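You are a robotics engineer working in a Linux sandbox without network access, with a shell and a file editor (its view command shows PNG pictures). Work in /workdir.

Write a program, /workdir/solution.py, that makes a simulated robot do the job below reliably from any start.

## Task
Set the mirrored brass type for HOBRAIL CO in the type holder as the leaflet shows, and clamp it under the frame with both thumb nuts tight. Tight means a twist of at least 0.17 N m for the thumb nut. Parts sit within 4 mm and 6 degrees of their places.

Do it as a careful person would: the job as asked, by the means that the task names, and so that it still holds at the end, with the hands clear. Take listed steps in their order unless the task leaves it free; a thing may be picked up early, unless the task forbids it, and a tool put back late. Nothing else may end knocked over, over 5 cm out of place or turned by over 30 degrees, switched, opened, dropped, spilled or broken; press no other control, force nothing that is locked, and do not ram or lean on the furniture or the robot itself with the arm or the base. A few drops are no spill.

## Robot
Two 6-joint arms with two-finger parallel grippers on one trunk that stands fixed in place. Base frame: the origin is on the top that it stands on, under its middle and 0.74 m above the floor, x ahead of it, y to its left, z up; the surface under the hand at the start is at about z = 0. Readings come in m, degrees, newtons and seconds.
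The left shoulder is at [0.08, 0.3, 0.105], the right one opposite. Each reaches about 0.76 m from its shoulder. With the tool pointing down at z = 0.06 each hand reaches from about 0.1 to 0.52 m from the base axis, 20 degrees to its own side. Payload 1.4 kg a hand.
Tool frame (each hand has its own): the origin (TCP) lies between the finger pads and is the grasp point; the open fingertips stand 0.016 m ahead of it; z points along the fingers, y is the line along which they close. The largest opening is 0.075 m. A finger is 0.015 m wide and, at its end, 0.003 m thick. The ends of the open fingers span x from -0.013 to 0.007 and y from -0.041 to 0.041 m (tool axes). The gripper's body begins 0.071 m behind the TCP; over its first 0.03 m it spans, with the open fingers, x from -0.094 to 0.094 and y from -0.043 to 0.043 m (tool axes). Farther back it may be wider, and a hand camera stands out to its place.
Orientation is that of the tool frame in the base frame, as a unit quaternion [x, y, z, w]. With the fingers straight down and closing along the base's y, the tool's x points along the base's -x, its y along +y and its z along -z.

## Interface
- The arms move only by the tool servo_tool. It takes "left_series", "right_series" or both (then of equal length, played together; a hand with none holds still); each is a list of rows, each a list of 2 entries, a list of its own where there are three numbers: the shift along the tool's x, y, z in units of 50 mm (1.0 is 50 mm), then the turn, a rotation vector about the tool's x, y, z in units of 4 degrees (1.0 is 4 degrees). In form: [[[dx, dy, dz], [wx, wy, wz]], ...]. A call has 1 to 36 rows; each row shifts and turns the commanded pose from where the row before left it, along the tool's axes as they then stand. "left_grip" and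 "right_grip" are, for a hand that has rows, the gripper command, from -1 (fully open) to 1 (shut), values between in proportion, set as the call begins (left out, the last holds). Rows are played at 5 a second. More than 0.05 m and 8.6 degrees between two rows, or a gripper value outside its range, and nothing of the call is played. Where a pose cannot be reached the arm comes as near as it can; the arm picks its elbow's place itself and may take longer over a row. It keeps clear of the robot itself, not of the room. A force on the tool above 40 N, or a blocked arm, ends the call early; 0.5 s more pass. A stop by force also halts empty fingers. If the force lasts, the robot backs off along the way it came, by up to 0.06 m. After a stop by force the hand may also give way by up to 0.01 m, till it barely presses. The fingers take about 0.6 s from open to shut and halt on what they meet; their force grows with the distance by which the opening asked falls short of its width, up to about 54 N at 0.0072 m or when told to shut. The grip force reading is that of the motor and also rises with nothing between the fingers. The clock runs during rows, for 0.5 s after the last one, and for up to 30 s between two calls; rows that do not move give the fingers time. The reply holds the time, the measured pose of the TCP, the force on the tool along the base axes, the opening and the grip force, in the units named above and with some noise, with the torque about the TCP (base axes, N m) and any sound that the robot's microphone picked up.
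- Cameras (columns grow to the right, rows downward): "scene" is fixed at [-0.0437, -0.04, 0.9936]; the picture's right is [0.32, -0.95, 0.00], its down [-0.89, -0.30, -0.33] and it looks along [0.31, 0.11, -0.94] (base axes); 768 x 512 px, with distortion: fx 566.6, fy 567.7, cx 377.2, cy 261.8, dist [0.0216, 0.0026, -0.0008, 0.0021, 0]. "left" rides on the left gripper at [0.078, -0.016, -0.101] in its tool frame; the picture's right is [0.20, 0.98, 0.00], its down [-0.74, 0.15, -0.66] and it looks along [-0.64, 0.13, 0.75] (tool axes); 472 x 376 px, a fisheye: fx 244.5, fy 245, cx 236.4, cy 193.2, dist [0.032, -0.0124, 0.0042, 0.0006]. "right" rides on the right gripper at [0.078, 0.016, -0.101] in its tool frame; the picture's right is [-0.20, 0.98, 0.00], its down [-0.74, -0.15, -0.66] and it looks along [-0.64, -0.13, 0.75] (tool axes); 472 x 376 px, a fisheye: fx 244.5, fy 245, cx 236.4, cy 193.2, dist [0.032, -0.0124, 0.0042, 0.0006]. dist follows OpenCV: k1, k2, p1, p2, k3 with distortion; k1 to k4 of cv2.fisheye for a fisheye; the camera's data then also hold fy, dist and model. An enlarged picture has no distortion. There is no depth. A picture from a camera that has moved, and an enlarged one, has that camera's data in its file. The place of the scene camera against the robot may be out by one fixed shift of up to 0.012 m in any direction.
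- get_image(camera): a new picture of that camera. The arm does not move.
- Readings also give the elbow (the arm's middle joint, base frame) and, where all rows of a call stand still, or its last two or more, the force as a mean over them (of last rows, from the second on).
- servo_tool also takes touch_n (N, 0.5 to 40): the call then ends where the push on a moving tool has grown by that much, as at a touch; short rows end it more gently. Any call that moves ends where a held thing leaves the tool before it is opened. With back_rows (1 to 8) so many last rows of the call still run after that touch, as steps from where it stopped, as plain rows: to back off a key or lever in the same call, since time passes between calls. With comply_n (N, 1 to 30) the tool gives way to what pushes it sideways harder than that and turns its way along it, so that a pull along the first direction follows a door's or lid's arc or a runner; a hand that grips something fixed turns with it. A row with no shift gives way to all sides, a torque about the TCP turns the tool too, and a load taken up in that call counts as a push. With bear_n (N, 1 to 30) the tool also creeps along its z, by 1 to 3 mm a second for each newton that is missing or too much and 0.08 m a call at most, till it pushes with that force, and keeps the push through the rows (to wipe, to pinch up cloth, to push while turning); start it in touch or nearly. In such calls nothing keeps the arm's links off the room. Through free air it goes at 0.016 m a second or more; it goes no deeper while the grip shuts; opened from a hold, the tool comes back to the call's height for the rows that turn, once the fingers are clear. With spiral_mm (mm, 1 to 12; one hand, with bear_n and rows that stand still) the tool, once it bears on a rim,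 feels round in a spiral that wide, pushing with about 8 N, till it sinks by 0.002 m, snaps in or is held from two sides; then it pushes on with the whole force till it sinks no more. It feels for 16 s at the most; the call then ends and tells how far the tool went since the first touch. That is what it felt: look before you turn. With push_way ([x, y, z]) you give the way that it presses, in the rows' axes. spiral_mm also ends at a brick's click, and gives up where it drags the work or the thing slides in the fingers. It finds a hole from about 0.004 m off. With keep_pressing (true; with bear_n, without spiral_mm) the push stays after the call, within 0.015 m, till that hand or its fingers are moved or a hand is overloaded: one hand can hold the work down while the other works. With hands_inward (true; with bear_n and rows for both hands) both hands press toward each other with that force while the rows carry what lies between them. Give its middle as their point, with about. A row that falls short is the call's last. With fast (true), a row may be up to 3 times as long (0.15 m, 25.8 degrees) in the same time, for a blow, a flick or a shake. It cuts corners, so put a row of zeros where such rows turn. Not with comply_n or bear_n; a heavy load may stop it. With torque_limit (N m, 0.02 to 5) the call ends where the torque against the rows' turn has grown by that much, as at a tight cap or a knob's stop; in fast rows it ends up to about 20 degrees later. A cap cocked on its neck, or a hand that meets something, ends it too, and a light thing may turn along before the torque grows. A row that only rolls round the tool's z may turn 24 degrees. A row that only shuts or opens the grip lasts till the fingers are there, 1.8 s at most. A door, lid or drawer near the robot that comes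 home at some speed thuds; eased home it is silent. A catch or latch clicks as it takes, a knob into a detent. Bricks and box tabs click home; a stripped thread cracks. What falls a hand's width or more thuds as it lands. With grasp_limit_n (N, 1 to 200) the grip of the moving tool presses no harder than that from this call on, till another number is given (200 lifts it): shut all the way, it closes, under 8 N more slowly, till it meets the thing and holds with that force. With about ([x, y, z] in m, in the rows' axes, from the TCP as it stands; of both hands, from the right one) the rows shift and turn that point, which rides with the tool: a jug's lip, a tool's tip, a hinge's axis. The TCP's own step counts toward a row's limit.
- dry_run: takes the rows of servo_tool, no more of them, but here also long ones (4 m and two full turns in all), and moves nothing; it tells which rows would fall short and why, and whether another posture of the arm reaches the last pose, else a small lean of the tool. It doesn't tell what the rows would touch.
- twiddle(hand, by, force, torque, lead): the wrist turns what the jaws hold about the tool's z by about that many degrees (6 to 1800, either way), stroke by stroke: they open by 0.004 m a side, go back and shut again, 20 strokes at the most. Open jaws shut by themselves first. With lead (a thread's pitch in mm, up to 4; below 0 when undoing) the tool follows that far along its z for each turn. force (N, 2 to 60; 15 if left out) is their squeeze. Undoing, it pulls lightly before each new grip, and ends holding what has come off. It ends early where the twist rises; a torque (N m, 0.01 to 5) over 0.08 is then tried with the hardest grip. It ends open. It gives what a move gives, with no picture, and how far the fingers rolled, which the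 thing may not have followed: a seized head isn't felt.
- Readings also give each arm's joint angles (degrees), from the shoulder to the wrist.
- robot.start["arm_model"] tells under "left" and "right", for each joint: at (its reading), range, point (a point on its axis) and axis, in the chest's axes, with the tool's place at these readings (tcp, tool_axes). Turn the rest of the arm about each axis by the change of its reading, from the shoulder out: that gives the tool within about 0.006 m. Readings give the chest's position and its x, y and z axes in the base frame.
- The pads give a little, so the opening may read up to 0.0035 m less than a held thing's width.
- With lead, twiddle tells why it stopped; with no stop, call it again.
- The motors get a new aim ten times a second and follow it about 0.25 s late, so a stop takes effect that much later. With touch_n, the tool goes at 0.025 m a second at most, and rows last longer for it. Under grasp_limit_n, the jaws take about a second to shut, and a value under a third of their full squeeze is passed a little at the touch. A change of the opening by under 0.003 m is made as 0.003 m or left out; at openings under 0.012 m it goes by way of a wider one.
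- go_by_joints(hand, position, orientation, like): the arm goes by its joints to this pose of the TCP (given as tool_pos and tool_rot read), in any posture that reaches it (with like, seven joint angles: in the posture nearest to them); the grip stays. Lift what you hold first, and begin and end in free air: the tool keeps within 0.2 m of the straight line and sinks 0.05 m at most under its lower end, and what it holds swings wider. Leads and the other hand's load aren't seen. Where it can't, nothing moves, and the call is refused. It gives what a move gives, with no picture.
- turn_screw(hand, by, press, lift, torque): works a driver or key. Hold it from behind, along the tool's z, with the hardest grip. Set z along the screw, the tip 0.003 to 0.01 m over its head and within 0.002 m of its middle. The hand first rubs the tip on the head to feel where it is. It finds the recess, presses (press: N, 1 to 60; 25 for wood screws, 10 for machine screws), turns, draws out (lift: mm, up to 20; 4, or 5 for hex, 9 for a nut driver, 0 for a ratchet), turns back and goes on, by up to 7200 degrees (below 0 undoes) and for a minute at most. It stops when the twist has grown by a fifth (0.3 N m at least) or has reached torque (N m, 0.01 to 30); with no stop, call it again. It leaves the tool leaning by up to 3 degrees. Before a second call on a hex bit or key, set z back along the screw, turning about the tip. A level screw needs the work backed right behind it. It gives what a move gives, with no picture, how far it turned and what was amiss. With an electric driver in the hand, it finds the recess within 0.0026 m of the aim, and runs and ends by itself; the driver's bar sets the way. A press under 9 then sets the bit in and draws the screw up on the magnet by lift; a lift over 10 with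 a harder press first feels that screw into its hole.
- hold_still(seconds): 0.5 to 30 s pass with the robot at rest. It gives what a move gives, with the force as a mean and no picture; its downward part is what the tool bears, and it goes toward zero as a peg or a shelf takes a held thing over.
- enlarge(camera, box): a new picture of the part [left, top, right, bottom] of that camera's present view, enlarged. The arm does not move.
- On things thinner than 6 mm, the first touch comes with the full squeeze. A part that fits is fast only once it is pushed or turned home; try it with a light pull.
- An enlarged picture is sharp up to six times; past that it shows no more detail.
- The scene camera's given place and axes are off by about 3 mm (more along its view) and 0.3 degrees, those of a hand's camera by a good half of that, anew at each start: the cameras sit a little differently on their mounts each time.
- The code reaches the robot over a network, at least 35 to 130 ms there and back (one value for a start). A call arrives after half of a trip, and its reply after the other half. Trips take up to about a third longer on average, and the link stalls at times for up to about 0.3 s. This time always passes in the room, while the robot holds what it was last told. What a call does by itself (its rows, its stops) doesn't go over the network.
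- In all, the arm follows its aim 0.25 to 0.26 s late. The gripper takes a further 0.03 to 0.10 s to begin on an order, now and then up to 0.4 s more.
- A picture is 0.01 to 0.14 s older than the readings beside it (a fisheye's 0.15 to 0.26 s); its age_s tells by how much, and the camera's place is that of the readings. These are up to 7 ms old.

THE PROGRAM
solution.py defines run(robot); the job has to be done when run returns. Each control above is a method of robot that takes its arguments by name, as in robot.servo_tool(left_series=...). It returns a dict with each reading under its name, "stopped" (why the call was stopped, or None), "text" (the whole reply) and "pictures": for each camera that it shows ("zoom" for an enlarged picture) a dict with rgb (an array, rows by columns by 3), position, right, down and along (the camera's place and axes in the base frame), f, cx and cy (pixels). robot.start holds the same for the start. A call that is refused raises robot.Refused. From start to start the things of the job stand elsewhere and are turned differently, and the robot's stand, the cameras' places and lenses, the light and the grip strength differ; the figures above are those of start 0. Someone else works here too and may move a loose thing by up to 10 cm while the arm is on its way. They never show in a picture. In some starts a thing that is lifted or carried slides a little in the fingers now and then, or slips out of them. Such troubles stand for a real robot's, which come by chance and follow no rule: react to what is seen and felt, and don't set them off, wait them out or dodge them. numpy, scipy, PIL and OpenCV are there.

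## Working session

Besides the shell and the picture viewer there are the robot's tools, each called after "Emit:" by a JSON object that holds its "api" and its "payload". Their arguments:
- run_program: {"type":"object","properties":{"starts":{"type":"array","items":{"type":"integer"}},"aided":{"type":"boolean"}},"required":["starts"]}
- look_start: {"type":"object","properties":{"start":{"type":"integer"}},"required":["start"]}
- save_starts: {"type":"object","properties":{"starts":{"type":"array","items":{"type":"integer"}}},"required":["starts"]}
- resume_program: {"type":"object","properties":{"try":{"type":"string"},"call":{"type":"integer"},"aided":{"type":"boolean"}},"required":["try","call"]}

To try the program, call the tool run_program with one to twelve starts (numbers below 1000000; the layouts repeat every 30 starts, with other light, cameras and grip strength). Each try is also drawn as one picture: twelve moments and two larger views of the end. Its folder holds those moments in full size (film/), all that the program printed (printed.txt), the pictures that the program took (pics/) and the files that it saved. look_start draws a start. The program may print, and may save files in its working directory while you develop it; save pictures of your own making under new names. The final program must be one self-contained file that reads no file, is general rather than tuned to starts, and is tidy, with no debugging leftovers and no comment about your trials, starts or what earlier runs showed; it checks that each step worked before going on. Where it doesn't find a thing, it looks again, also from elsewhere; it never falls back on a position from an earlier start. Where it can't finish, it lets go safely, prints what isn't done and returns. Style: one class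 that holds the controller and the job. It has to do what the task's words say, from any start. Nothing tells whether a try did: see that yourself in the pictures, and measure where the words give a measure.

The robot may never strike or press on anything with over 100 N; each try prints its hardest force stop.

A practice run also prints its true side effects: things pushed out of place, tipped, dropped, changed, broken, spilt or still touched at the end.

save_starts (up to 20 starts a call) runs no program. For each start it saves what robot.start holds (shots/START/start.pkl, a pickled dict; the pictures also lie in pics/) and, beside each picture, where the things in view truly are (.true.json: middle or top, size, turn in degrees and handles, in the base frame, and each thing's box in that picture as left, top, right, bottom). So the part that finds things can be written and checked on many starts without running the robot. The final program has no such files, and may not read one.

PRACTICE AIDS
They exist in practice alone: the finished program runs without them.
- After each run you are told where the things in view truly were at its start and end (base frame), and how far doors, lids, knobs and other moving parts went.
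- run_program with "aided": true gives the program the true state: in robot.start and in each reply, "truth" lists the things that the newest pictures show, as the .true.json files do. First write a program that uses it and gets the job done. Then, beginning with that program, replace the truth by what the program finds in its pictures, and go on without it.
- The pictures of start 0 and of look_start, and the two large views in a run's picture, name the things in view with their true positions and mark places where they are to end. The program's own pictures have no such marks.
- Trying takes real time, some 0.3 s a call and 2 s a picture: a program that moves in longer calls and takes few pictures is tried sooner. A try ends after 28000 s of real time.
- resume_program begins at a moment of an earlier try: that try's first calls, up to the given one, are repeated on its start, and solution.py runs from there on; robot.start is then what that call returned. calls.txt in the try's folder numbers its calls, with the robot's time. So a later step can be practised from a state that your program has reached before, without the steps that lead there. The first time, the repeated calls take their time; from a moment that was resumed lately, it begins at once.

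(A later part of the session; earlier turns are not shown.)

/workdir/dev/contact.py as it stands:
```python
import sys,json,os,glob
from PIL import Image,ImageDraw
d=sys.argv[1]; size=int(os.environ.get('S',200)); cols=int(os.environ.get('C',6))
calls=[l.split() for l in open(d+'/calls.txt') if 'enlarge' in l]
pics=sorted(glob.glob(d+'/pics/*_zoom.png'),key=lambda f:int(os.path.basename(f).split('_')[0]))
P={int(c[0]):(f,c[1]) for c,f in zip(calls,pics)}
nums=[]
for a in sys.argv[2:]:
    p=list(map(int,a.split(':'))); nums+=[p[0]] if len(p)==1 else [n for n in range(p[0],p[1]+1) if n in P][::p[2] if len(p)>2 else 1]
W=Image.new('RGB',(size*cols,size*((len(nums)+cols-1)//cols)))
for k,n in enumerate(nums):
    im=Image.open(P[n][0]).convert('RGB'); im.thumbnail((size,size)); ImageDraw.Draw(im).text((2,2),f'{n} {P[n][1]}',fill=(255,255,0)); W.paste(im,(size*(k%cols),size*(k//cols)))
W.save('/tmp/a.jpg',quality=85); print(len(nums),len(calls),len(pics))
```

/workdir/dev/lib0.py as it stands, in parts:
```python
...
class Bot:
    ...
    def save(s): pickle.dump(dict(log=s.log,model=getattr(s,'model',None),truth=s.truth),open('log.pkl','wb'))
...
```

```bash
cd /workdir; cat src/a_head.py | sed -n 1,359p
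```

```text
"""Sets the mirrored type HOBRAIL CO in its holder and clamps it under the frame.

Parts are found by fitting edge models of them to the camera pictures. Every fit also
refines an estimate of the arm's joint errors, and each grasp and each placement is aimed
from a fresh look through the hand's own camera.

Lengths are in mm and angles in degrees; poses are 4x4 matrices in the base frame.
"""
import functools
import itertools
from types import SimpleNamespace as Record

import cv2
import numpy as np
from numpy.lib.stride_tricks import sliding_window_view
from scipy.ndimage import gaussian_filter1d, maximum_filter, maximum_filter1d
from scipy.optimize import lsq_linear
from scipy.spatial import ConvexHull
from scipy.spatial.transform import Rotation

HANDS = ("left", "right")
JOINTS = [0, 1, 3, 4, 5, 6]
STILL = [[0, 0, 0], [0, 0, 0]]
STEP_SECONDS = 2400
# The likely sizes of an arm's unknown errors: six joint offsets, the sag of three joints and a shift of the whole.
ARM_ERRORS = np.array([2.0] * 6 + [1.0] * 3 + [6.0, 6.0, 1.5])

# The line in the leaflet's order, from the reader's right; "_" is the spacer.
LINE = "HOBRAIL_CO"
WIDTHS = {"H": 18.1, "O": 20.4, "B": 15.6, "R": 16.7, "A": 22.0, "I": 12.0, "L": 14.2, "_": 13.0, "C": 19.4}
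# Outlines of the mirrored faces seen from above, as x y pairs.
GLYPHS = {
    "H": ["-7.6 7.9 -7.6 -7.9 -3.9 -7.9 -3.9 -1.1 4 -1.1 4 -7.9 7.6 -7.9 7.6 7.9 4 7.9 4 1.6 -3.9 1.6 -3.9 7.9"],
    "O": ["0 7.9 -3.6 7.4 -6.5 5.8 -8.3 3.2 -8.9 0 -8.3 -3.2 -6.5 -5.8 -3.6 -7.4 "
          "0 -7.9 3.6 -7.4 6.5 -5.8 8.3 -3.2 8.9 0 8.3 3.2 6.5 5.8 3.6 7.4",
          "0 5.4 -2.8 4.8 -4.6 2.8 -5.2 0 -4.6 -2.8 -2.8 -4.8 0 -5.4 2.8 -4.8 4.6 -2.8 5.2 0 4.6 2.8 2.8 4.8"],
    "B": ["-3.5 7.4 -4.9 6.1 -5.5 4.5 -5.3 2.2 -3.3 .5 -5.1 -.5 -6.1 -1.9 -6.3 -4.3 -5.6 -6.2 -4.5 -7.2 "
          "-2.1 -7.9 6.4 -7.9 6.4 7.9 -1.2 7.9",
          "-3.3 -2.4 -1.6 -1 3.4 -1 3.4 -5.6 -1.5 -5.6 -3.3 -4.3", "-2.5 4.4 -1 5.5 3.4 5.5 3.4 1.5 -1 1.5 -2.4 2.4"],
    "R": ["6.9 7.9 -1.7 7.9 -3.6 7.3 -5.2 6.2 -6.2 4.3 -6 1.7 -5 0 -3 -1.4 -6.9 -7.9 -3.4 -7.9 .3 -1.9 "
          "3.9 -1.9 3.9 -7.9 6.9 -7.9", "-3 4.1 -1.3 5.4 3.9 5.4 3.9 .7 -1.3 .7 -3 2"],
    "A": ["-2.4 7.9 -9.5 -7.9 -5.6 -7.9 -3.7 -3.9 3.7 -3.9 5.6 -7.9 9.5 -7.9 2.4 7.9", "0 5.4 2.8 -1.3 -2.8 -1.3"],
    "I": ["-2.1 7.9 -2.1 -7.9 2.1 -7.9 2.1 7.9"],
    "L": ["5.6 7.9 2.5 7.9 2.5 -5.5 -5.6 -5.5 -5.6 -7.9 5.6 -7.9"],
    "C": ["-5.7 6.7 -8 3.9 -4.9 3.1 -3.8 4.5 -2.1 5.3 .2 5.5 2 5.1 3.5 3.9 4.6 1.3 4.6 -.9 3.5 -3.7 1.5 -5.1 "
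          "-1 -5.4 -3.5 -4.6 -5.3 -2.5 -8.2 -3.5 -6.4 -6.1 -3 -7.6 0 -7.9 3.2 -7.4 5.8 -6 7.6 -3.4 8.3 0 "
          "7.8 3.3 6.4 5.7 4.4 7.1 1.1 8 -3.1 7.8"],
}
BOARD_TOP, BOARD_SIZE = 12.0, (840.0, 330.0)
FOOT_DEPTH, FOOT_TOP, HEAD_DEPTH, HEAD_TOP, FACE_TOP = 22.0, 10.0, 18.6, 23.2, 25.0
HOLDER_SIZE, SLOT_SIZE, SLOT_FLOOR = (261.0, 55.8, 22.0), (174.4, 23.2), 12.0
STUD_X, STUD_TOP = 114.8, 36.0
FRAME_SIZE, WINDOW_SIZE, FRAME_REST = (257.0, 49.9, 8.0), (174.9, 20.2), 8.0
FRAME_TOP = HOLDER_SIZE[2] + FRAME_SIZE[2]
NUT_RADIUS, NUT_HEIGHT, PITCH = 12.0, 15.0, 1.0

# A finger's corners in the tool frame as (x, distance outward from its pad, z).
FINGER = np.array([[-4, 0, 16], [6, 0, 16], [-4, 3, 16], [6, 3, 16], [8, 0, 8], [8, 4, 8], [-15, 0, 2], [-15, 4, 2],
                   [-62, 0, -62], [-62, 22, -62], [14, 0, -62], [14, 26, -50]], float)
TIP = np.array([1.0, 0.0, 16.0])


def rotation(vector):
    return cv2.Rodrigues(np.radians(np.asarray(vector, float)))[0]


def turn_of(matrix):
    return np.degrees(Rotation.from_matrix(matrix[..., :3, :3]).as_rotvec())


def pose(place=(0, 0, 0), turn=(0, 0, 0)):
    """The pose at a place, turned by a rotation vector or a matrix."""
    matrix = np.eye(4)
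    matrix[:3, :3] = turn if np.ndim(turn) == 2 else rotation(turn)
    matrix[:3, 3] = place
    return matrix


def inverse(matrix):
    return pose(-matrix[:3, :3].T @ matrix[:3, 3], matrix[:3, :3].T)


def carry(matrix, points):
    return np.asarray(points, float) @ matrix[:3, :3].T + matrix[:3, 3]


def nudged(matrix, step):
    """The pose shifted by step[:3] and turned about its own origin by step[3:], in base axes."""
    return pose(matrix[:3, 3] + step[:3], rotation(step[3:]) @ matrix[:3, :3])


def difference(new, old):
    """The step for which nudged(old, step) is new; either may be a stack of poses."""
    return np.concatenate([(new - old)[..., :3, 3], turn_of(new[..., :3, :3] @ old[..., :3, :3].swapaxes(-1, -2))], -1)


def lever(offset):
    """Maps a small step about one point to the same step about a point at that offset."""
    matrix = np.eye(6)
    matrix[:3, 3:] = np.radians(np.cross(np.eye(3), offset).T)
    return matrix


def spread_along(matrix, deviations):
    """The covariance of a step with these deviations along and about a pose's own axes."""
    root = np.kron(np.eye(2), matrix[:3, :3]) * deviations
    return root @ root.T


def orthonormal(columns):
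    u, _, vt = np.linalg.svd(np.array(columns, float).T)
    return u @ vt


def heading(vector):
    return np.degrees(np.arctan2(vector[..., 1], vector[..., 0]))


def wrapped(angle):
    return (angle + 180) % 360 - 180


def at_least(height, matrix):
    """The pose, raised to a height if it is lower."""
    return pose([0, 0, max(0, height - matrix[2, 3])]) @ matrix


def pointing_down(place, yaw, lean=0.0):
    """A tool pose with the fingers down, leaning forward, and the camera looking toward yaw."""
    return pose(place, rotation([0, 0, yaw]) @ rotation([0, 180 - lean, 0]))


def rectangle(length, width, z):
    return np.array([[-length, -width, 2 * z], [length, -width, 2 * z], [length, width, 2 * z], [-length, width, 2 * z]]) / 2


def circle(x, radius, z, count=16):
    angles = np.arange(count) * 2 * np.pi / count
    radius *= 1 + 1.6 / count ** 2 * 2
    return np.c_[x + radius * np.cos(angles), radius * np.sin(angles), np.full(count, z)]


def outline(points):
    return list(zip(points, np.roll(points, -1, 0)))


def box_edges(length, width, bottom, top):
    low, high = rectangle(length, width, bottom), rectangle(length, width, top)
    return outline(low) + outline(high) + list(zip(low, high))


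def box_corners(low, high):
    return np.array(list(itertools.product(*zip(low, high))), float)


def solid(points):
    """The planes that bound the convex hull of the points."""
    return np.unique(ConvexHull(points).equations.round(6) + 0.0, axis=0)


def ring_solids(outer, inner, bottom, top):
    (length, width), (gap_x, gap_y) = np.array(outer[:2]) / 2, np.array(inner) / 2
    return [solid(box_corners(low, high)) for side in (-1, 1) for low, high in (
        ((-length, side * gap_y, bottom), (length, side * width, top)),
        ((side * gap_x, -width, bottom), (side * length, width, top)))]


def placed(solids, matrix):
    back = inverse(matrix)
    return [planes @ back for planes in solids]


def hidden(points, eye, solids):
    """Which points have a solid between them and the eye."""
    result = np.zeros(np.broadcast_shapes(points.shape, eye.shape)[:-1], bool)
    for planes in solids:
        near = points @ planes[:, :3].T + planes[:, 3] + 0.15
        far = eye @ planes[:, :3].T + planes[:, 3] + 0.15
        crossing = near / (near - far + 1e-9)
        enter = np.where(near > 0, np.where(far > 0, 2, crossing), 0).max(-1)
        result |= enter < np.where(far > 0, crossing, 1).min(-1)
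    return result


def clearance(points, solids):
    """How far each point stays outside the solids, at least."""
    return np.min([(points @ planes[:, :3].T + planes[:, 3]).max(1) for planes in solids] + [np.full(len(points), 999)], axis=0)


def make_shape(name, edges, solids, corners, step, flanks=()):
    """Samples a part's edges. Flanks (start, end, normal) on round faces show only on the outline."""
    points, runs, normals = [], [], []
    for start, end, normal in [(*edge, np.zeros(3)) for edge in edges] + list(flanks):
        start, end = np.array(start, float), np.array(end, float)
        count = max(1, round(np.linalg.norm(end - start) / step))
        points += [start + (end - start) * (i + 0.5) / count for i in range(count)]
        runs += [(end - start) / count] * count
        normals += [normal] * count
    return Record(name=name, points=np.array(points), runs=np.array(runs), normals=np.array(normals),
                  solids=solids, corners=corners, glyph=None, rests=[np.eye(4)], period=180, brass=False, faint=0.05,
                  small=np.ptp(corners[:, 0]) < 50)


def round_flanks(x, radius, bottom, top):
    return [((x + radius * c, radius * s, bottom), (x + radius * c, radius * s, top), np.array([c, s, 0]))
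            for c, s in zip(np.cos(np.arange(24) * np.pi / 12), np.sin(np.arange(24) * np.pi / 12))]


def resting(corners, turn):
    """The pose in which a part so turned lies on z = 0, with its middle over the origin."""
    turned = corners @ rotation(turn).T
    middle = (turned.min(0) + turned.max(0)) / 2
    return pose([-middle[0], -middle[1], -turned[:, 2].min()], turn)


def tumbles(shape):
    """Poses of a part, with its middle at the origin, for all the ways in which it may lean."""
    poses = []
    for tilt in range(0, 181, 18):
        count = max(1, round(shape.period / 18 * np.sin(np.radians(tilt))))
        turns = [rotation([tilt, 0, 0]) @ rotation([0, 0, shape.period * i / count]) for i in range(count)]
        poses += [pose(turn=turn) @ pose(-shape.corners.mean(0)) for turn in turns]
    return poses


def block_shape(letter):
    x, foot, head = WIDTHS[letter] / 2, FOOT_DEPTH / 2, HEAD_DEPTH / 2
    half = [(foot, 0), (foot, FOOT_TOP), (head, FOOT_TOP), (head, HEAD_TOP)]
    profile = half + [(-y, z) for y, z in half[::-1]]
    sides = [np.array([(side, y, z) for y, z in profile]) for side in (-x, x)]
    edges = outline(sides[0]) + outline(sides[1]) + list(zip(*sides))
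    loops = [np.array(text.split(), float).reshape(-1, 2) for text in GLYPHS.get(letter, [])]
    faces = [np.c_[loop, np.full(len(loop), FACE_TOP)] for loop in loops]
    solids = [solid(box_corners((-x, -foot, 0), (x, foot, FOOT_TOP))),
              solid(box_corners((-x, -head, 0), (x, head, HEAD_TOP)))]
    shape = make_shape(letter, edges + [edge for face in faces for edge in outline(face)], solids,
                       np.vstack(sides + faces[:1]), 2.2)
    shape.period = 180 if letter in "HOI_" else 360
    tipped = 90 + np.degrees(np.arctan2(foot - head, HEAD_TOP - FOOT_TOP))
    turns = [(0, 0, 0), (0, 90, 0), (tipped, 0, 0), (0, 180, 0), (0, -90, 0), (-tipped, 0, 0)]
    shape.rests = [resting(shape.corners, turn) for turn in turns]
    shape.width, shape.plane, shape.brass = 2 * x, FACE_TOP if loops else HEAD_TOP, bool(loops)
    shape.faint = 0.05 if loops else 0.025
    shape.grasps = grasp_choices([(1, HEAD_DEPTH, [0, 0, 15.8]), (0, 2 * x, [0, 0, 8]), (2, shape.plane, [0, 0, shape.plane / 2])])
    rim = np.vstack([np.linspace(FINGER[a], FINGER[b], 40) for a, b in ((0, 6), (6, 8), (1, 4), (4, 10))])
    for grasp in shape.grasps:
        # To be set, a block must stand proud of the fingers on the side that meets its neighbour.
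        pads = carry(grasp.pose, rim)
        excess = max(0, pads[pads[:, 2] < HEAD_TOP + 0.5, 0].max(initial=0) - x + 0.5)
        grasp.final = grasp.axis == 1 and grasp.pose[2, 2] < -0.85 and excess < x + 2.5
        grasp.pose[0, 3] -= excess * grasp.final
    if loops:
        mask = cv2.fillPoly(np.zeros((240, 240), np.uint8), [np.int32(loop * 10 + 120) for loop in loops], 255)
        grid = np.array(list(itertools.product(np.arange(-x + 1, x - 0.9, 0.8), np.arange(-8.4, 8.5, 0.8))))
        cells = np.int32(grid * 10 + 120)
        shape.glyph = Record(points=np.c_[grid, np.full(len(grid), FACE_TOP)],
                             ink=cv2.GaussianBlur(mask, (0, 0), 4)[cells[:, 1], cells[:, 0]] / 255)
    return shape


def nut_shape():
    face, low, high = circle(0, 10.85, NUT_HEIGHT, 24), circle(0, 11.65, 4.8, 24), circle(0, 11.65, 13.6, 24)
    collar = circle(0, 6, 0, 16)
    edges = [edge for loop in (face, low, collar, circle(0, 3.7, NUT_HEIGHT, 12), circle(0, 3.7, 0, 12)) for edge in outline(loop)]
    solids = [solid(np.vstack(loops) * [0.99, 0.99, 1]) for loops in ((face, low, high), (collar, collar + [0, 0, 5]))]
    shape = make_shape("nut", edges, solids, np.vstack([face, low, high, collar]), 2.5, round_flanks(0, 11.8, 5, 13.6))
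    shape.rests += [resting(shape.corners, turn) for turn in ((0, 90, 0), (0, 180, 0))]
    shape.width, shape.plane, shape.period, shape.brass = 2 * NUT_RADIUS, NUT_HEIGHT, 0, True
    plumb = Record(pose=pose([0, 0, 23.5], [0, 180, 0]), width=shape.width, final=True)
    leaning = [grasp for grasp in grasp_choices([(1, shape.width, [0, 0, 8.5])], 4.5, 0) if grasp.pose[1, 1] > 0 and grasp.pose[2, 2] > -0.99]
    shape.grasps = [Record(pose=pose(turn=[0, 0, yaw]) @ grasp.pose, width=grasp.width, axis=1, final=grasp.final)
                    for yaw in range(0, 360, 30) for grasp in [plumb] + leaning]
    return shape


def grasp_choices(axes, overshoot=0.0, rise=5.0):
    """Tool poses in a part's frame, for (closing axis, width, point between the fingertips) entries."""
    choices = []
    angles = np.add.outer([0, 90, 180, 270], [0, 15, 26, 37.5, 52.5, 64, 75]).ravel()
    for (axis, width, point), sign, angle in itertools.product(axes, (1, -1), angles):
        closing = sign * np.eye(3)[axis]
        forward = rotation(closing * angle) @ -np.eye(3)[0 if axis == 2 else 2]
        turn = np.c_[np.cross(closing, forward), closing, forward]
        tip = point + forward * [overshoot, 0, 0] + [0, 0, rise * abs(turn[2, 0])]
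        choices.append(Record(pose=pose(tip - turn @ TIP, turn), width=width, axis=axis, final=False))
    return choices


def holder_shape():
    length, width, top = HOLDER_SIZE
    edges = box_edges(length, width, 0, top) + box_edges(*SLOT_SIZE, SLOT_FLOOR, top)
    solids = ring_solids(HOLDER_SIZE, SLOT_SIZE, 0, top)
    solids.append(solid(np.vstack([rectangle(length, width, z) for z in (0, SLOT_FLOOR)])))
    flanks = []
    for x in (-STUD_X, STUD_X):
        edges += outline(circle(x, 2.05, STUD_TOP, 8))
        flanks += round_flanks(x, 3, top, STUD_TOP - 1)
        solids.append(solid(np.vstack([circle(x, 2.6, top, 8), circle(x, 2.6, STUD_TOP - 1, 8)])))
    shape = make_shape("holder", edges, solids, np.vstack([rectangle(length, width, z) for z in (0, top)]), 4, flanks)
    shape.width, shape.plane, shape.grasps = width, top, grasp_choices([(1, width, [0, 0, 7])])
    return shape


def frame_shape():
    length, width, top = FRAME_SIZE
    edges = box_edges(length, width, 0, top) + box_edges(*WINDOW_SIZE, 0, top)
    edges += outline(circle(-STUD_X, 3.25, top, 12)) + outline(circle(STUD_X, 3.25, top, 12))
    shape = make_shape("frame", edges, ring_solids(FRAME_SIZE, WINDOW_SIZE, 0, top),
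                       np.vstack([rectangle(length, width, z) for z in (0, top)]), 4)
    shape.width, shape.plane, shape.grasps = width, top, grasp_choices([(1, width, [0, 0, 2.3])])
    for grasp in shape.grasps:
        # Held a little off its middle, the frame shows the end of its window to the hand's camera.
        grasp.pose[0, 3] += 12 * np.sign(grasp.pose[0, 0])
        grasp.final = grasp.pose[2, 2] < -0.8
    return shape


def joined(shape, others):
    """A shape with other (shape, pose) pairs fixed to it."""
    members = [(shape, np.eye(4))] + others
    return Record(**{**vars(shape),
                     "points": np.vstack([carry(where, member.points) for member, where in members]),
                     "runs": np.vstack([member.runs @ where[:3, :3].T for member, where in members]),
                     "normals": np.vstack([member.normals @ where[:3, :3].T for member, where in members]),
                     "solids": [planes for member, where in members for planes in placed(member.solids, where)]})


def board_shape():
    top = rectangle(*BOARD_SIZE, 0)
    shape = make_shape("board", outline(top), [], top, 12)
    shape.plane = 0
    return shape


def pad_shape(opening):
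    """The outline of both pads near their tips, in the tool frame."""
    edges = [edge for y in (-opening / 2, opening / 2) for edge in
             (((-3.5, y, 16), (5.5, y, 16)), ((-4.5, y, 15.4), (-12.5, y, 6)))]
    return make_shape("pads", edges, [], FINGER, 1.0)


def hand_hulls(opening):
    """The corners of the two fingers, the gripper's body and the wrist, in the tool frame."""
    fingers = [(FINGER + [0, opening / 2, 0]) * [1, side, 1] for side in (-1, 1)]
    return fingers + [box_corners((-70, -45, -100), (42, 45, -66)), box_corners((-32, -32, -220), (32, 32, -100))]


@functools.cache
def hand_points(opening):
    """Points spread over the fingers, the body, the camera and the wrist, in the tool frame."""
    left, right, _, wrist = hand_hulls(opening)
    points = [list(itertools.product(np.linspace(-94, 94, 18), np.linspace(-43, 43, 9), [-71])),
              list(itertools.product([-94, 98], np.linspace(-43, 43, 9), [-101])), box_corners((64, -30, -125), (98, 30, -93)), wrist]
    for hull in (left, right):
        edges = {tuple(sorted(edge)) for face in ConvexHull(hull).simplices for edge in outline(face)}
        points += [np.linspace(hull[a], hull[b], int(np.linalg.norm(hull[a] - hull[b]) / 11) + 2) for a, b in edges]
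    return np.unique(np.vstack(points), axis=0)
```

```bash
cd /workdir; S=400 C=3 python3 dev/contact.py runs/074_start113 251:257:1; sed -n 613,700p runs/074_start113/dbg.txt | cut -c1-170 | grep -v "^\[[0-9]* t=[0-9]*\] [0-9]* fit" | head -70
```

```text
2 684 684
[771 t=1356]    load True w 22.8 F 25.8 in tool [-0.77 -0.11 23.52] [ 0.12 -0.48 -0.01]
[772 t=1356]     at [-116.3    9.8   64.2] [-0.3  0.5 55.2] F [1.1, -0.1, 0.0] TRUE [-101.34    7.43   57.5 ] tilt 1
[773 t=1356]     at [-116.5   10.4   64.9] [-0.7  0.5 55.4] F [1.1, -0.1, 0.0] TRUE [-101.34    7.43   57.5 ] tilt 1
[775 t=1360]     at [-117.3    2.    48. ] [-0.3  0.1 52.4] F [0.2, -0.3, 0.6] TRUE [-101.55    0.22   41.5 ] tilt 2
[777 t=1362]     at [-115.2    0.4   47.8] [ 0.5  0.2 52.7] F [0.0, 1.7, 0.2] TRUE [-100.49   -1.47   41.5 ] tilt 2
[778 t=1362]     at [-115.1    0.4   47.7] [ 0.6  0.1 52.7] F [0.0, 1.7, 0.2] TRUE [-100.49   -1.47   41.5 ] tilt 2
[780 t=1364]     at [-112.6    1.    41.2] [ 0.4 -0.7 52.3] F [0.3, -1.3, 1.3] TRUE [-97.41  -0.73  35.5 ] tilt 1
[782 t=1367]     at [-113.5   -0.    39.1] [ 0.1 -0.1 52.3] F [-0.5, -0.9, 1.7] TRUE [-97.73  -2.11  32.5 ] tilt 1
[784 t=1369]     at [-113.1   -0.7   38.9] [-0.   0.1 52.2] F [-0.2, -1.3, 0.4] TRUE [-97.73  -2.11  32.5 ] tilt 1
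[786 t=1371]     at [-114.2   -0.3   38.8] [ 0.1 -0.2 53. ] F [0.1, 1.0, -1.0] TRUE [-98.26  -1.26  32.5 ] tilt 1
[788 t=1376]   twist 74 {'bear_n': 3} [([-98.1, -3.5, 30.5], -43.0, 1)]
[791 t=1382]    load True w 22.5 F 28.6 in tool [-1.03 -0.39 23.19] [ 0.03 -3.02 -0.01]
[792 t=1382]     at [-118.6    1.7   62.9] [-1.   2.5 51.6] F [0.4, 0.9, -1.8] TRUE [-103.77    0.01   56.5 ] tilt 2
[793 t=1382]     at [-118.7    2.5   63.3] [-1.5  2.4 51.6] F [0.4, 0.9, -1.8] TRUE [-103.77    0.01   56.5 ] tilt 2
[795 t=1385]     at [-115.2   -1.7   47.8] [-0.4  0.3 52.8] F [0.1, -1.3, -0.5] TRUE [-99.43  -3.17  40.5 ] tilt 2
[796 t=1385]     at [-115.3   -1.8   47.7] [-0.3  0.4 52.8] F [0.1, -1.3, -0.5] TRUE [-99.43  -3.17  40.5 ] tilt 2
[798 t=1388]     at [-114.5   -0.2   40.2] [ 0.5 -0.1 53. ] F [-0.6, 0.1, -0.2] TRUE [-98.26  -1.26  33.5 ] tilt 2
[800 t=1394]   twist 74 {'bear_n': 3} [([-94.2, 3.6, 32.5], -42.0, 4)]
[803 t=1399]    load True w 22.5 F 28.6 in tool [-0.93 -0.55 23.38] [-0.13 -3.06 -0.01]
[804 t=1399]     at [-117.4   -3.5   63.8] [-0.2  0.2 52.1] F [-0.2, -0.5, 0.5] TRUE [-102.5    -3.91   56.5 ] tilt 2
[805 t=1399]     no holder
[805 t=1399] NUT start False [([-102.5, -3.9, 56.5], 31.0, 2)]
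[805 t=1399] GIVEUP left nut w 22.5
[808 t=1410]    load True w 22.5 F 29.3 in tool [-0.93  0.22 23.03] [-0.27 -2.99 -0.02]
[813 t=1417]   spot 45 left [('nut', [319, 338], 1, 1.26)] upright
[813 t=1417] PLAN nut [319. 338.  12.] ('left', 1, array([-0.,  0., -1.]), None) 1.3s
[816 t=1422] 372 locate left nut sc 0.78 sh 1.00 st 1.3 [ 0.1 -0.3  1.7  0.1 -0.2  2.5] err [3.13 1.43] yaw 59.7 tz 0.02 tilt 0
[818 t=1424] 373 locate left nut sc 0.84 sh 1.00 st 0.7 [-0.5 -0.2  0.6 -0.1 -0.2  0.8] err [2.3  0.96] yaw 60.5 tz 0.02 tilt 0
[820 t=1425] 374 locate left nut sc 0.78 sh 1.00 st 0.8 [-0.2  0.1  0.3 -0.1 -0.3  1. ] err [2.2  1.09] yaw 61.5 tz 0.02 tilt 0
[824 t=1431]    load True w 23.1 F 27.4 in tool [-0.93 -0.   24.3 ] [ 0.07 -0.1  -0.  ]
[826 t=1439]    load True w 23.1 F 26.7 in tool [-1.03 -0.35 24.06] [ 0.22 -0.18 -0.  ]
[827 t=1439]     at [-114.6   -2.7   61.6] [-1.   0.  53.3] F [0.4, -1.0, -1.0] TRUE [-97.52  -4.34  55.5 ] tilt 2
[828 t=1439]     at [-113.    -3.1   61. ] [-0.8  0.  53.3] F [0.4, -1.0, -1.0] TRUE [-97.52  -4.34  55.5 ] tilt 2
[830 t=1442]     at [-113.9    0.5   47.6] [-0.5 -0.2 52.2] F [0.3, 0.1, -0.6] TRUE [-98.26  -1.26  41.5 ] tilt 2
[831 t=1442]     at [-113.9    0.5   47.5] [-0.5 -0.3 52.2] F [0.3, 0.1, -0.6] TRUE [-98.26  -1.26  41.5 ] tilt 2
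[833 t=1445]     at [-116.7    0.4   42.2] [-0.   0.3 52. ] F [0.8, 0.3, -0.6] TRUE [-100.49   -1.47   35.5 ] tilt 2
[835 t=1447]     at [-114.9    1.6   38.8] [ 0.1 -0.2 52.1] F [0.3, 0.5, -0.1] TRUE [-99.32   0.43  32.5 ] tilt 2
[837 t=1448]     at [-115.4    0.8   38.4] [ 0.1 -0.1 52.2] F [-0.3, 0.3, -0.9] TRUE [-99.64  -0.94  32.5 ] tilt 2
[839 t=1450]     at [-115.6   -0.9   39.4] [ 0.   0.1 52.5] F [0.0, -2.7, 0.1] TRUE [-99.96  -2.32  33.5 ] tilt 2
[841 t=1452]     at [-115.5   -0.7   39.2] [-0.2  0.1 52.6] F [-0.3, -1.5, -1.0] TRUE [-99.96  -2.32  33.5 ] tilt 2
[843 t=1454]     at [-115.2   -0.8   38.7] [-0.  -0.1 52.6] F [0.7, 0.1, -0.1] TRUE [-99.11  -1.79  33.5 ] tilt 2
[845 t=1460]   twist 66 {'bear_n': 3} [([-94.0, 1.4, 32.5], -16.0, 4)]
[848 t=1465]    load True w 23.1 F 26.1 in tool [-0.64 -0.04 24.12] [ 0.32  0.06 -0.01]
[849 t=1465]     at [-115.5    0.3   62. ] [ 0.6 -0.1 51.5] F [0.1, 0.5, 0.2] TRUE [-101.02   -0.63   56.5 ] tilt 2
[850 t=1465]     at [-115.6    0.6   62.4] [ 0.5 -0.2 51.5] F [0.1, 0.5, 0.2] TRUE [-101.02   -0.63   56.5 ] tilt 2
```

View /tmp/a.jpg

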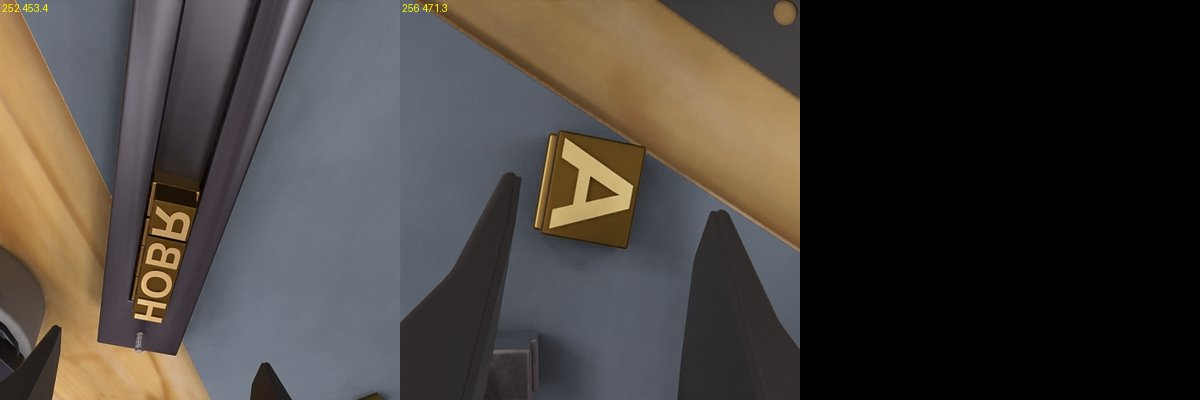

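```bash
cd /workdir; grep -E "^\[(77[2-9]|78[0-6]) " runs/074_start113/dbg.txt | grep holder | cut -c1-150; python3 -c "
from PIL import Image
ims=[Image.open(f'runs/074_start113/v{n:03d}.jpg') for n in (255,352,357)]
print([i.size for i in ims])
W=sum(520 for i in ims); o=Image.new('RGB',(W,520))
for k,i in enumerate(ims): i.thumbnail((520,520)); o.paste(i,(520*k,0))
o.save('/tmp/a.jpg',quality=90)"
```

```text
[772 t=1356] 350 fit x9 left holder sc 0.49 sh 0.39 st 2.4 [14.2 -6.7 -0.7  0.4  0.1 -2.6] err [14.53  4.27] yaw -3.1 tz 0.03 tilt 0
[773 t=1356] 351 fit x9 left holder sc 0.51 sh 0.34 st 0.9 [ 0.4 -0.3 -1.1  0.1  0.4 -0.2] err [ 3.02 10.12] yaw -0.9 tz 0.03 tilt 0
[775 t=1360] 352 fit x9 left holder sc 0.51 sh 0.33 st 0.9 [ 1.5  0.7 -0.5  0.1  0.3 -0. ] err [ 4.13 11.13] yaw -0.7 tz 0.03 tilt 0
[777 t=1362] 353 fit x9 left holder sc 0.49 sh 0.36 st 0.7 [ 1.5  0.8 -0.3  0.1  0.2 -0.1] err [ 4.08 11.26] yaw -0.8 tz 0.03 tilt 0
[778 t=1362] 354 fit x9 left holder sc 0.49 sh 0.35 st 0.7 [ 1.4  0.7 -0.2 -0.   0.2 -0.1] err [ 4.04 11.08] yaw -0.8 tz 0.03 tilt 0
[780 t=1364] 355 fit x9 left holder sc 0.51 sh 0.34 st 0.6 [ 1.5  0.2 -0.2 -0.1  0.2 -0.2] err [ 4.09 10.58] yaw -0.9 tz 0.03 tilt 0
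[782 t=1367] 356 fit x9 left holder sc 0.53 sh 0.33 st 0.5 [ 1.   0.1 -0.   0.2  0.2 -0. ] err [ 3.6  10.48] yaw -0.8 tz 0.03 tilt 0
[784 t=1369] 357 fit x9 left holder sc 0.52 sh 0.33 st 0.8 [0.2 0.1 0.3 0.2 0.3 0. ] err [ 2.83 10.49] yaw -0.7 tz 0.03 tilt 0
[786 t=1371] 358 fit x9 left holder sc 0.54 sh 0.33 st 0.5 [ 0.5  0.  -0.1  0.   0.  -0.3] err [ 3.08 10.44] yaw -1.0 tz 0.03 tilt 0
[(472, 472), (472, 472), (472, 472)]
```

View /tmp/a.jpg

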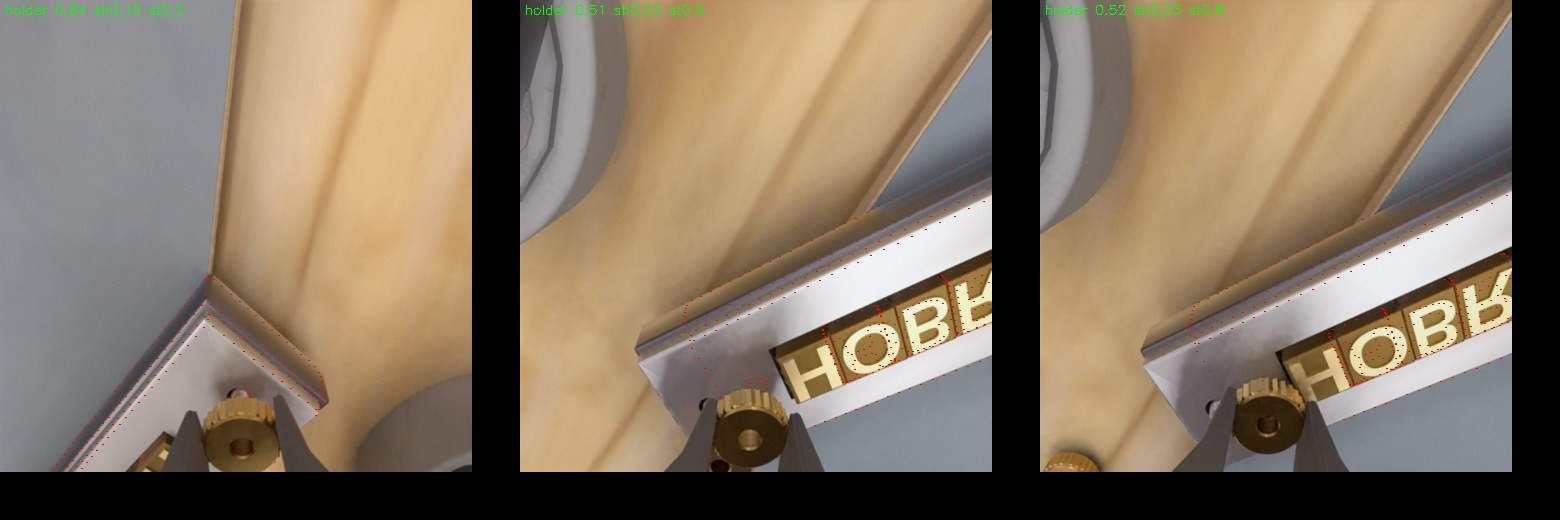

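```bash
cd /workdir; cat dev/t_depth.py | head -40; for r in 111 115 116 117 134 137 140; do echo == $r; awk '/FRAME True/{f=1} f' runs/074_start$r/dbg.txt | grep -B2 "twist.*bear_n" | grep -E "holder| at " | cut -c1-150 | head -4; done
```

```text
import sys; sys.path.insert(0,'/workdir/dev')
from harness import *
def load(d,n):
    r=pickle.load(open(f'{d}/v{n:03d}.pkl','rb'))
    v=Record(**r['view']); im=cv2.imdecode(r['png'],1).astype(np.float32); v.image=np.log(im+24.5+.5)
    return r,v,Record(**r['fit'])
if __name__=='__main__':
    d=sys.argv[1]; s=restore(f'{d}/{sys.argv[2]}')
    for n in map(int,sys.argv[3:]):
        r,v,f=load(d,n); s.state=r['state']
        sh=s.shapes[f.shape.name]
        eye=v.pose[:3,3]; mid=carry(f.pose,[0,0,10]); ray=(mid-eye); dist=np.linalg.norm(ray); ray/=dist
        out=[]
        for k in (-8,-4,0,4,8,12,16,20):
            g=pose(ray*k)@f.pose
            sp=np.zeros((6,6)); sp[:3,:3]=np.eye(3)*1.0-0.999*np.outer(ray,ray); sp[3:,3:]=np.diag([1,1,.1])
            ff=s.fit(v,sh,g,sp,v.blockers); out.append(f'{k}:{ff.score:.2f}')
        toolp=pose(v.pivot); 
        print(n,f'sc {f.score:.2f} dist {dist:.0f} ray',ray.round(2),' '.join(out),'nut-tcp',(f.pose[:3,3]-v.pivot).round(1),'prior sd along',np.sqrt(ray@f.prior[:3,:3]@ray).round(1))
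== 111
[612 t=990] 275 fit x9 right holder sc 0.52 sh 0.16 st 1.1 [-0.4  0.9 -0.2  0.3 -0.1 -0.3] err [ 3.65 22.95] yaw -0.2 tz 0.03 tilt 0
[612 t=990]     at [-115.9   -1.5   39.4] [ 1.4  0.3 23.7] F [-1.6, -0.5, -1.7] TRUE [-114.79   -0.56   35.5 ] tilt 0
[719 t=1258] 313 fit x9 left holder sc 0.73 sh 0.32 st 1.2 [ 0.5  0.1  1.6 -0.3  0.1  0.1] err [ 4.73 19.9 ] yaw 0.6 tz 0.03 tilt 0
[719 t=1258]     at [115.    0.3  39.6] [-0.1 -0.2 75.1] F [0.7, 0.1, -0.9] TRUE [114.79   0.56  37.5 ] tilt 1
== 115
[635 t=972] 290 fit x9 right holder sc 0.66 sh 0.33 st 1.1 [-0.2  0.1  1.1 -0.1 -0.1 -0.2] err [-6.57  4.77] yaw -0.8 tz 0.03 tilt 0
[635 t=972]     at [-113.3    1.8   40.4] [ 0.2 -0.3 37.9] F [-0.5, -0.1, 0.2] TRUE [-112.56    4.16   38.5 ] tilt 1
[648 t=1000] 297 fit x9 right holder sc 0.66 sh 0.33 st 0.7 [ 0.6 -0.1  0.5 -0.1 -0.1 -0.2] err [-4.86  3.96] yaw -0.9 tz 0.03 tilt 0
[648 t=1000]     at [-114.8    0.2   41. ] [-0.   0.2 37.7] F [0.6, 0.1, -0.1] TRUE [-114.42    2.02   39.5 ] tilt 1
== 116
[665 t=1023] 298 fit x9 right holder sc 0.65 sh 0.16 st 2.2 [-1.   0.8  0.1 -0.1 -0.8  0.1] err [ 2.75 -5.73] yaw -0.0 tz 0.03 tilt 0
[665 t=1023]     at [-115.    -0.1   40.4] [ 0.1  0.1 22.4] F [-0.1, -0.1, -0.5] TRUE [-114.59    0.07   39.5 ] tilt 2
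[800 t=1317] 348 fit x8 left holder sc 0.75 sh 0.34 st 2.5 [ 0.3  0.4  1.6 -0.3  0.9  0.1] err [ 2.81 -6.6 ] yaw -0.5 tz 0.03 tilt 0
[800 t=1317]     at [115.    0.6  39.4] [-0.2  0.  67.5] F [1.0, 0.3, -0.2] TRUE [115.16  -1.36  37.5 ] tilt 1
== 117
[569 t=869] 261 fit x9 right holder sc 0.71 sh 0.20 st 1.5 [ 0.1  0.4  1.8  0.2 -0.4  0.1] err [14.06  1.19] yaw 0.2 tz 0.03 tilt 0
[569 t=869]     at [-115.2    0.3   39.7] [ 0.1 -0.1 60.4] F [0.1, 0.4, -0.4] TRUE [-112.98    1.97   37.5 ] tilt 1
[696 t=1168] 307 fit x9 left holder sc 0.73 sh 0.34 st 1.3 [-0.4  0.3  0.6 -0.  -0.4 -0.5] err [10.72 -2.97] yaw -0.2 tz 0.03 tilt 0
[696 t=1168]     at [114.2   0.4  40.3] [ 0.1 -0.1 37.4] F [-0.9, -0.3, 0.5] TRUE [115.03   0.99  38.5 ] tilt 1
== 134
[970 t=1829] 318 fit x9 right holder sc 0.65 sh 0.32 st 1.7 [ 1.1 -0.6  0.7 -0.1  0.5 -0.2] err [ 0.81 13.26] yaw -0.7 tz 0.03 tilt 0
[970 t=1829]     at [-114.5    0.3   39. ] [  0.2   0.4 -82.3] F [-0.5, 0.8, -0.4] TRUE [-114.12    1.61   36.5 ] tilt 1
[1081 t=2103] 358 fit x8 left holder sc 0.75 sh 0.37 st 0.7 [ 0.2  0.1  0.4 -0.3 -0.1 -0.1] err [-0.73 10.16] yaw 0.1 tz 0.03 tilt 0
[1081 t=2103]     at [115.5  -0.5  40.7] [-0.3  0.  15.1] F [0.0, -0.5, 0.3] TRUE [115.49  -0.01  39.5 ] tilt 1
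== 137
[830 t=1431] 350 fit x9 right holder sc 0.68 sh 0.30 st 1.6 [-1.4  1.7  1.6  0.5 -0.1 -0.2] err [3.78 3.64] yaw 0.1 tz 0.03 tilt 0
[830 t=1431]     at [-116.6   -1.5   39.3] [ 0.2  0.3 44.8] F [0.8, -0.2, 0.4] TRUE [-115.     0.    35.5] tilt 0
[925 t=1693] 382 fit x6 left holder sc 0.79 sh 0.37 st 2.1 [-0.8 -0.3  1.8 -0.1 -0.7 -0.2] err [4.03 0.83] yaw -0.2 tz 0.03 tilt 0
[925 t=1693]     at [114.9  -0.3  40.3] [ -0.3   0.1 -52.3] F [0.7, 0.0, 0.3] TRUE [116.    0.   39.5] tilt 2
== 140
[777 t=1283] 339 fit x9 right holder sc 0.70 sh 0.29 st 1.7 [ 1.7 -1.1  0.9  0.2 -0.6  0.1] err [4.97 1.22] yaw -0.3 tz 0.03 tilt 0
[777 t=1283]     at [-115.     0.2   39.5] [-0.1  0.2 15.1] F [-0.2, 0.7, -0.5] TRUE [-113.     2.    36.5] tilt 1
[896 t=1569] 382 fit x6 left holder sc 0.79 sh 0.31 st 0.9 [ 0.9  0.5  0.5  0.2  0.2 -0. ] err [ 4.84 -2.15] yaw -0.4 tz 0.03 tilt 0
[896 t=1569]     at [114.4   0.6  38.8] [ 0.1 -0.1 60. ] F [0.8, 0.3, -1.2] TRUE [115.    0.   36.5] tilt 0
```

```bash
cd /workdir; python3 -c "
from PIL import Image
i=Image.open('runs/074_start113/v255.jpg').crop((60,250,360,472)).resize((1050,777),Image.LANCZOS); i.save('/tmp/a.jpg',quality=90)"
```

```text
(no output)
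```

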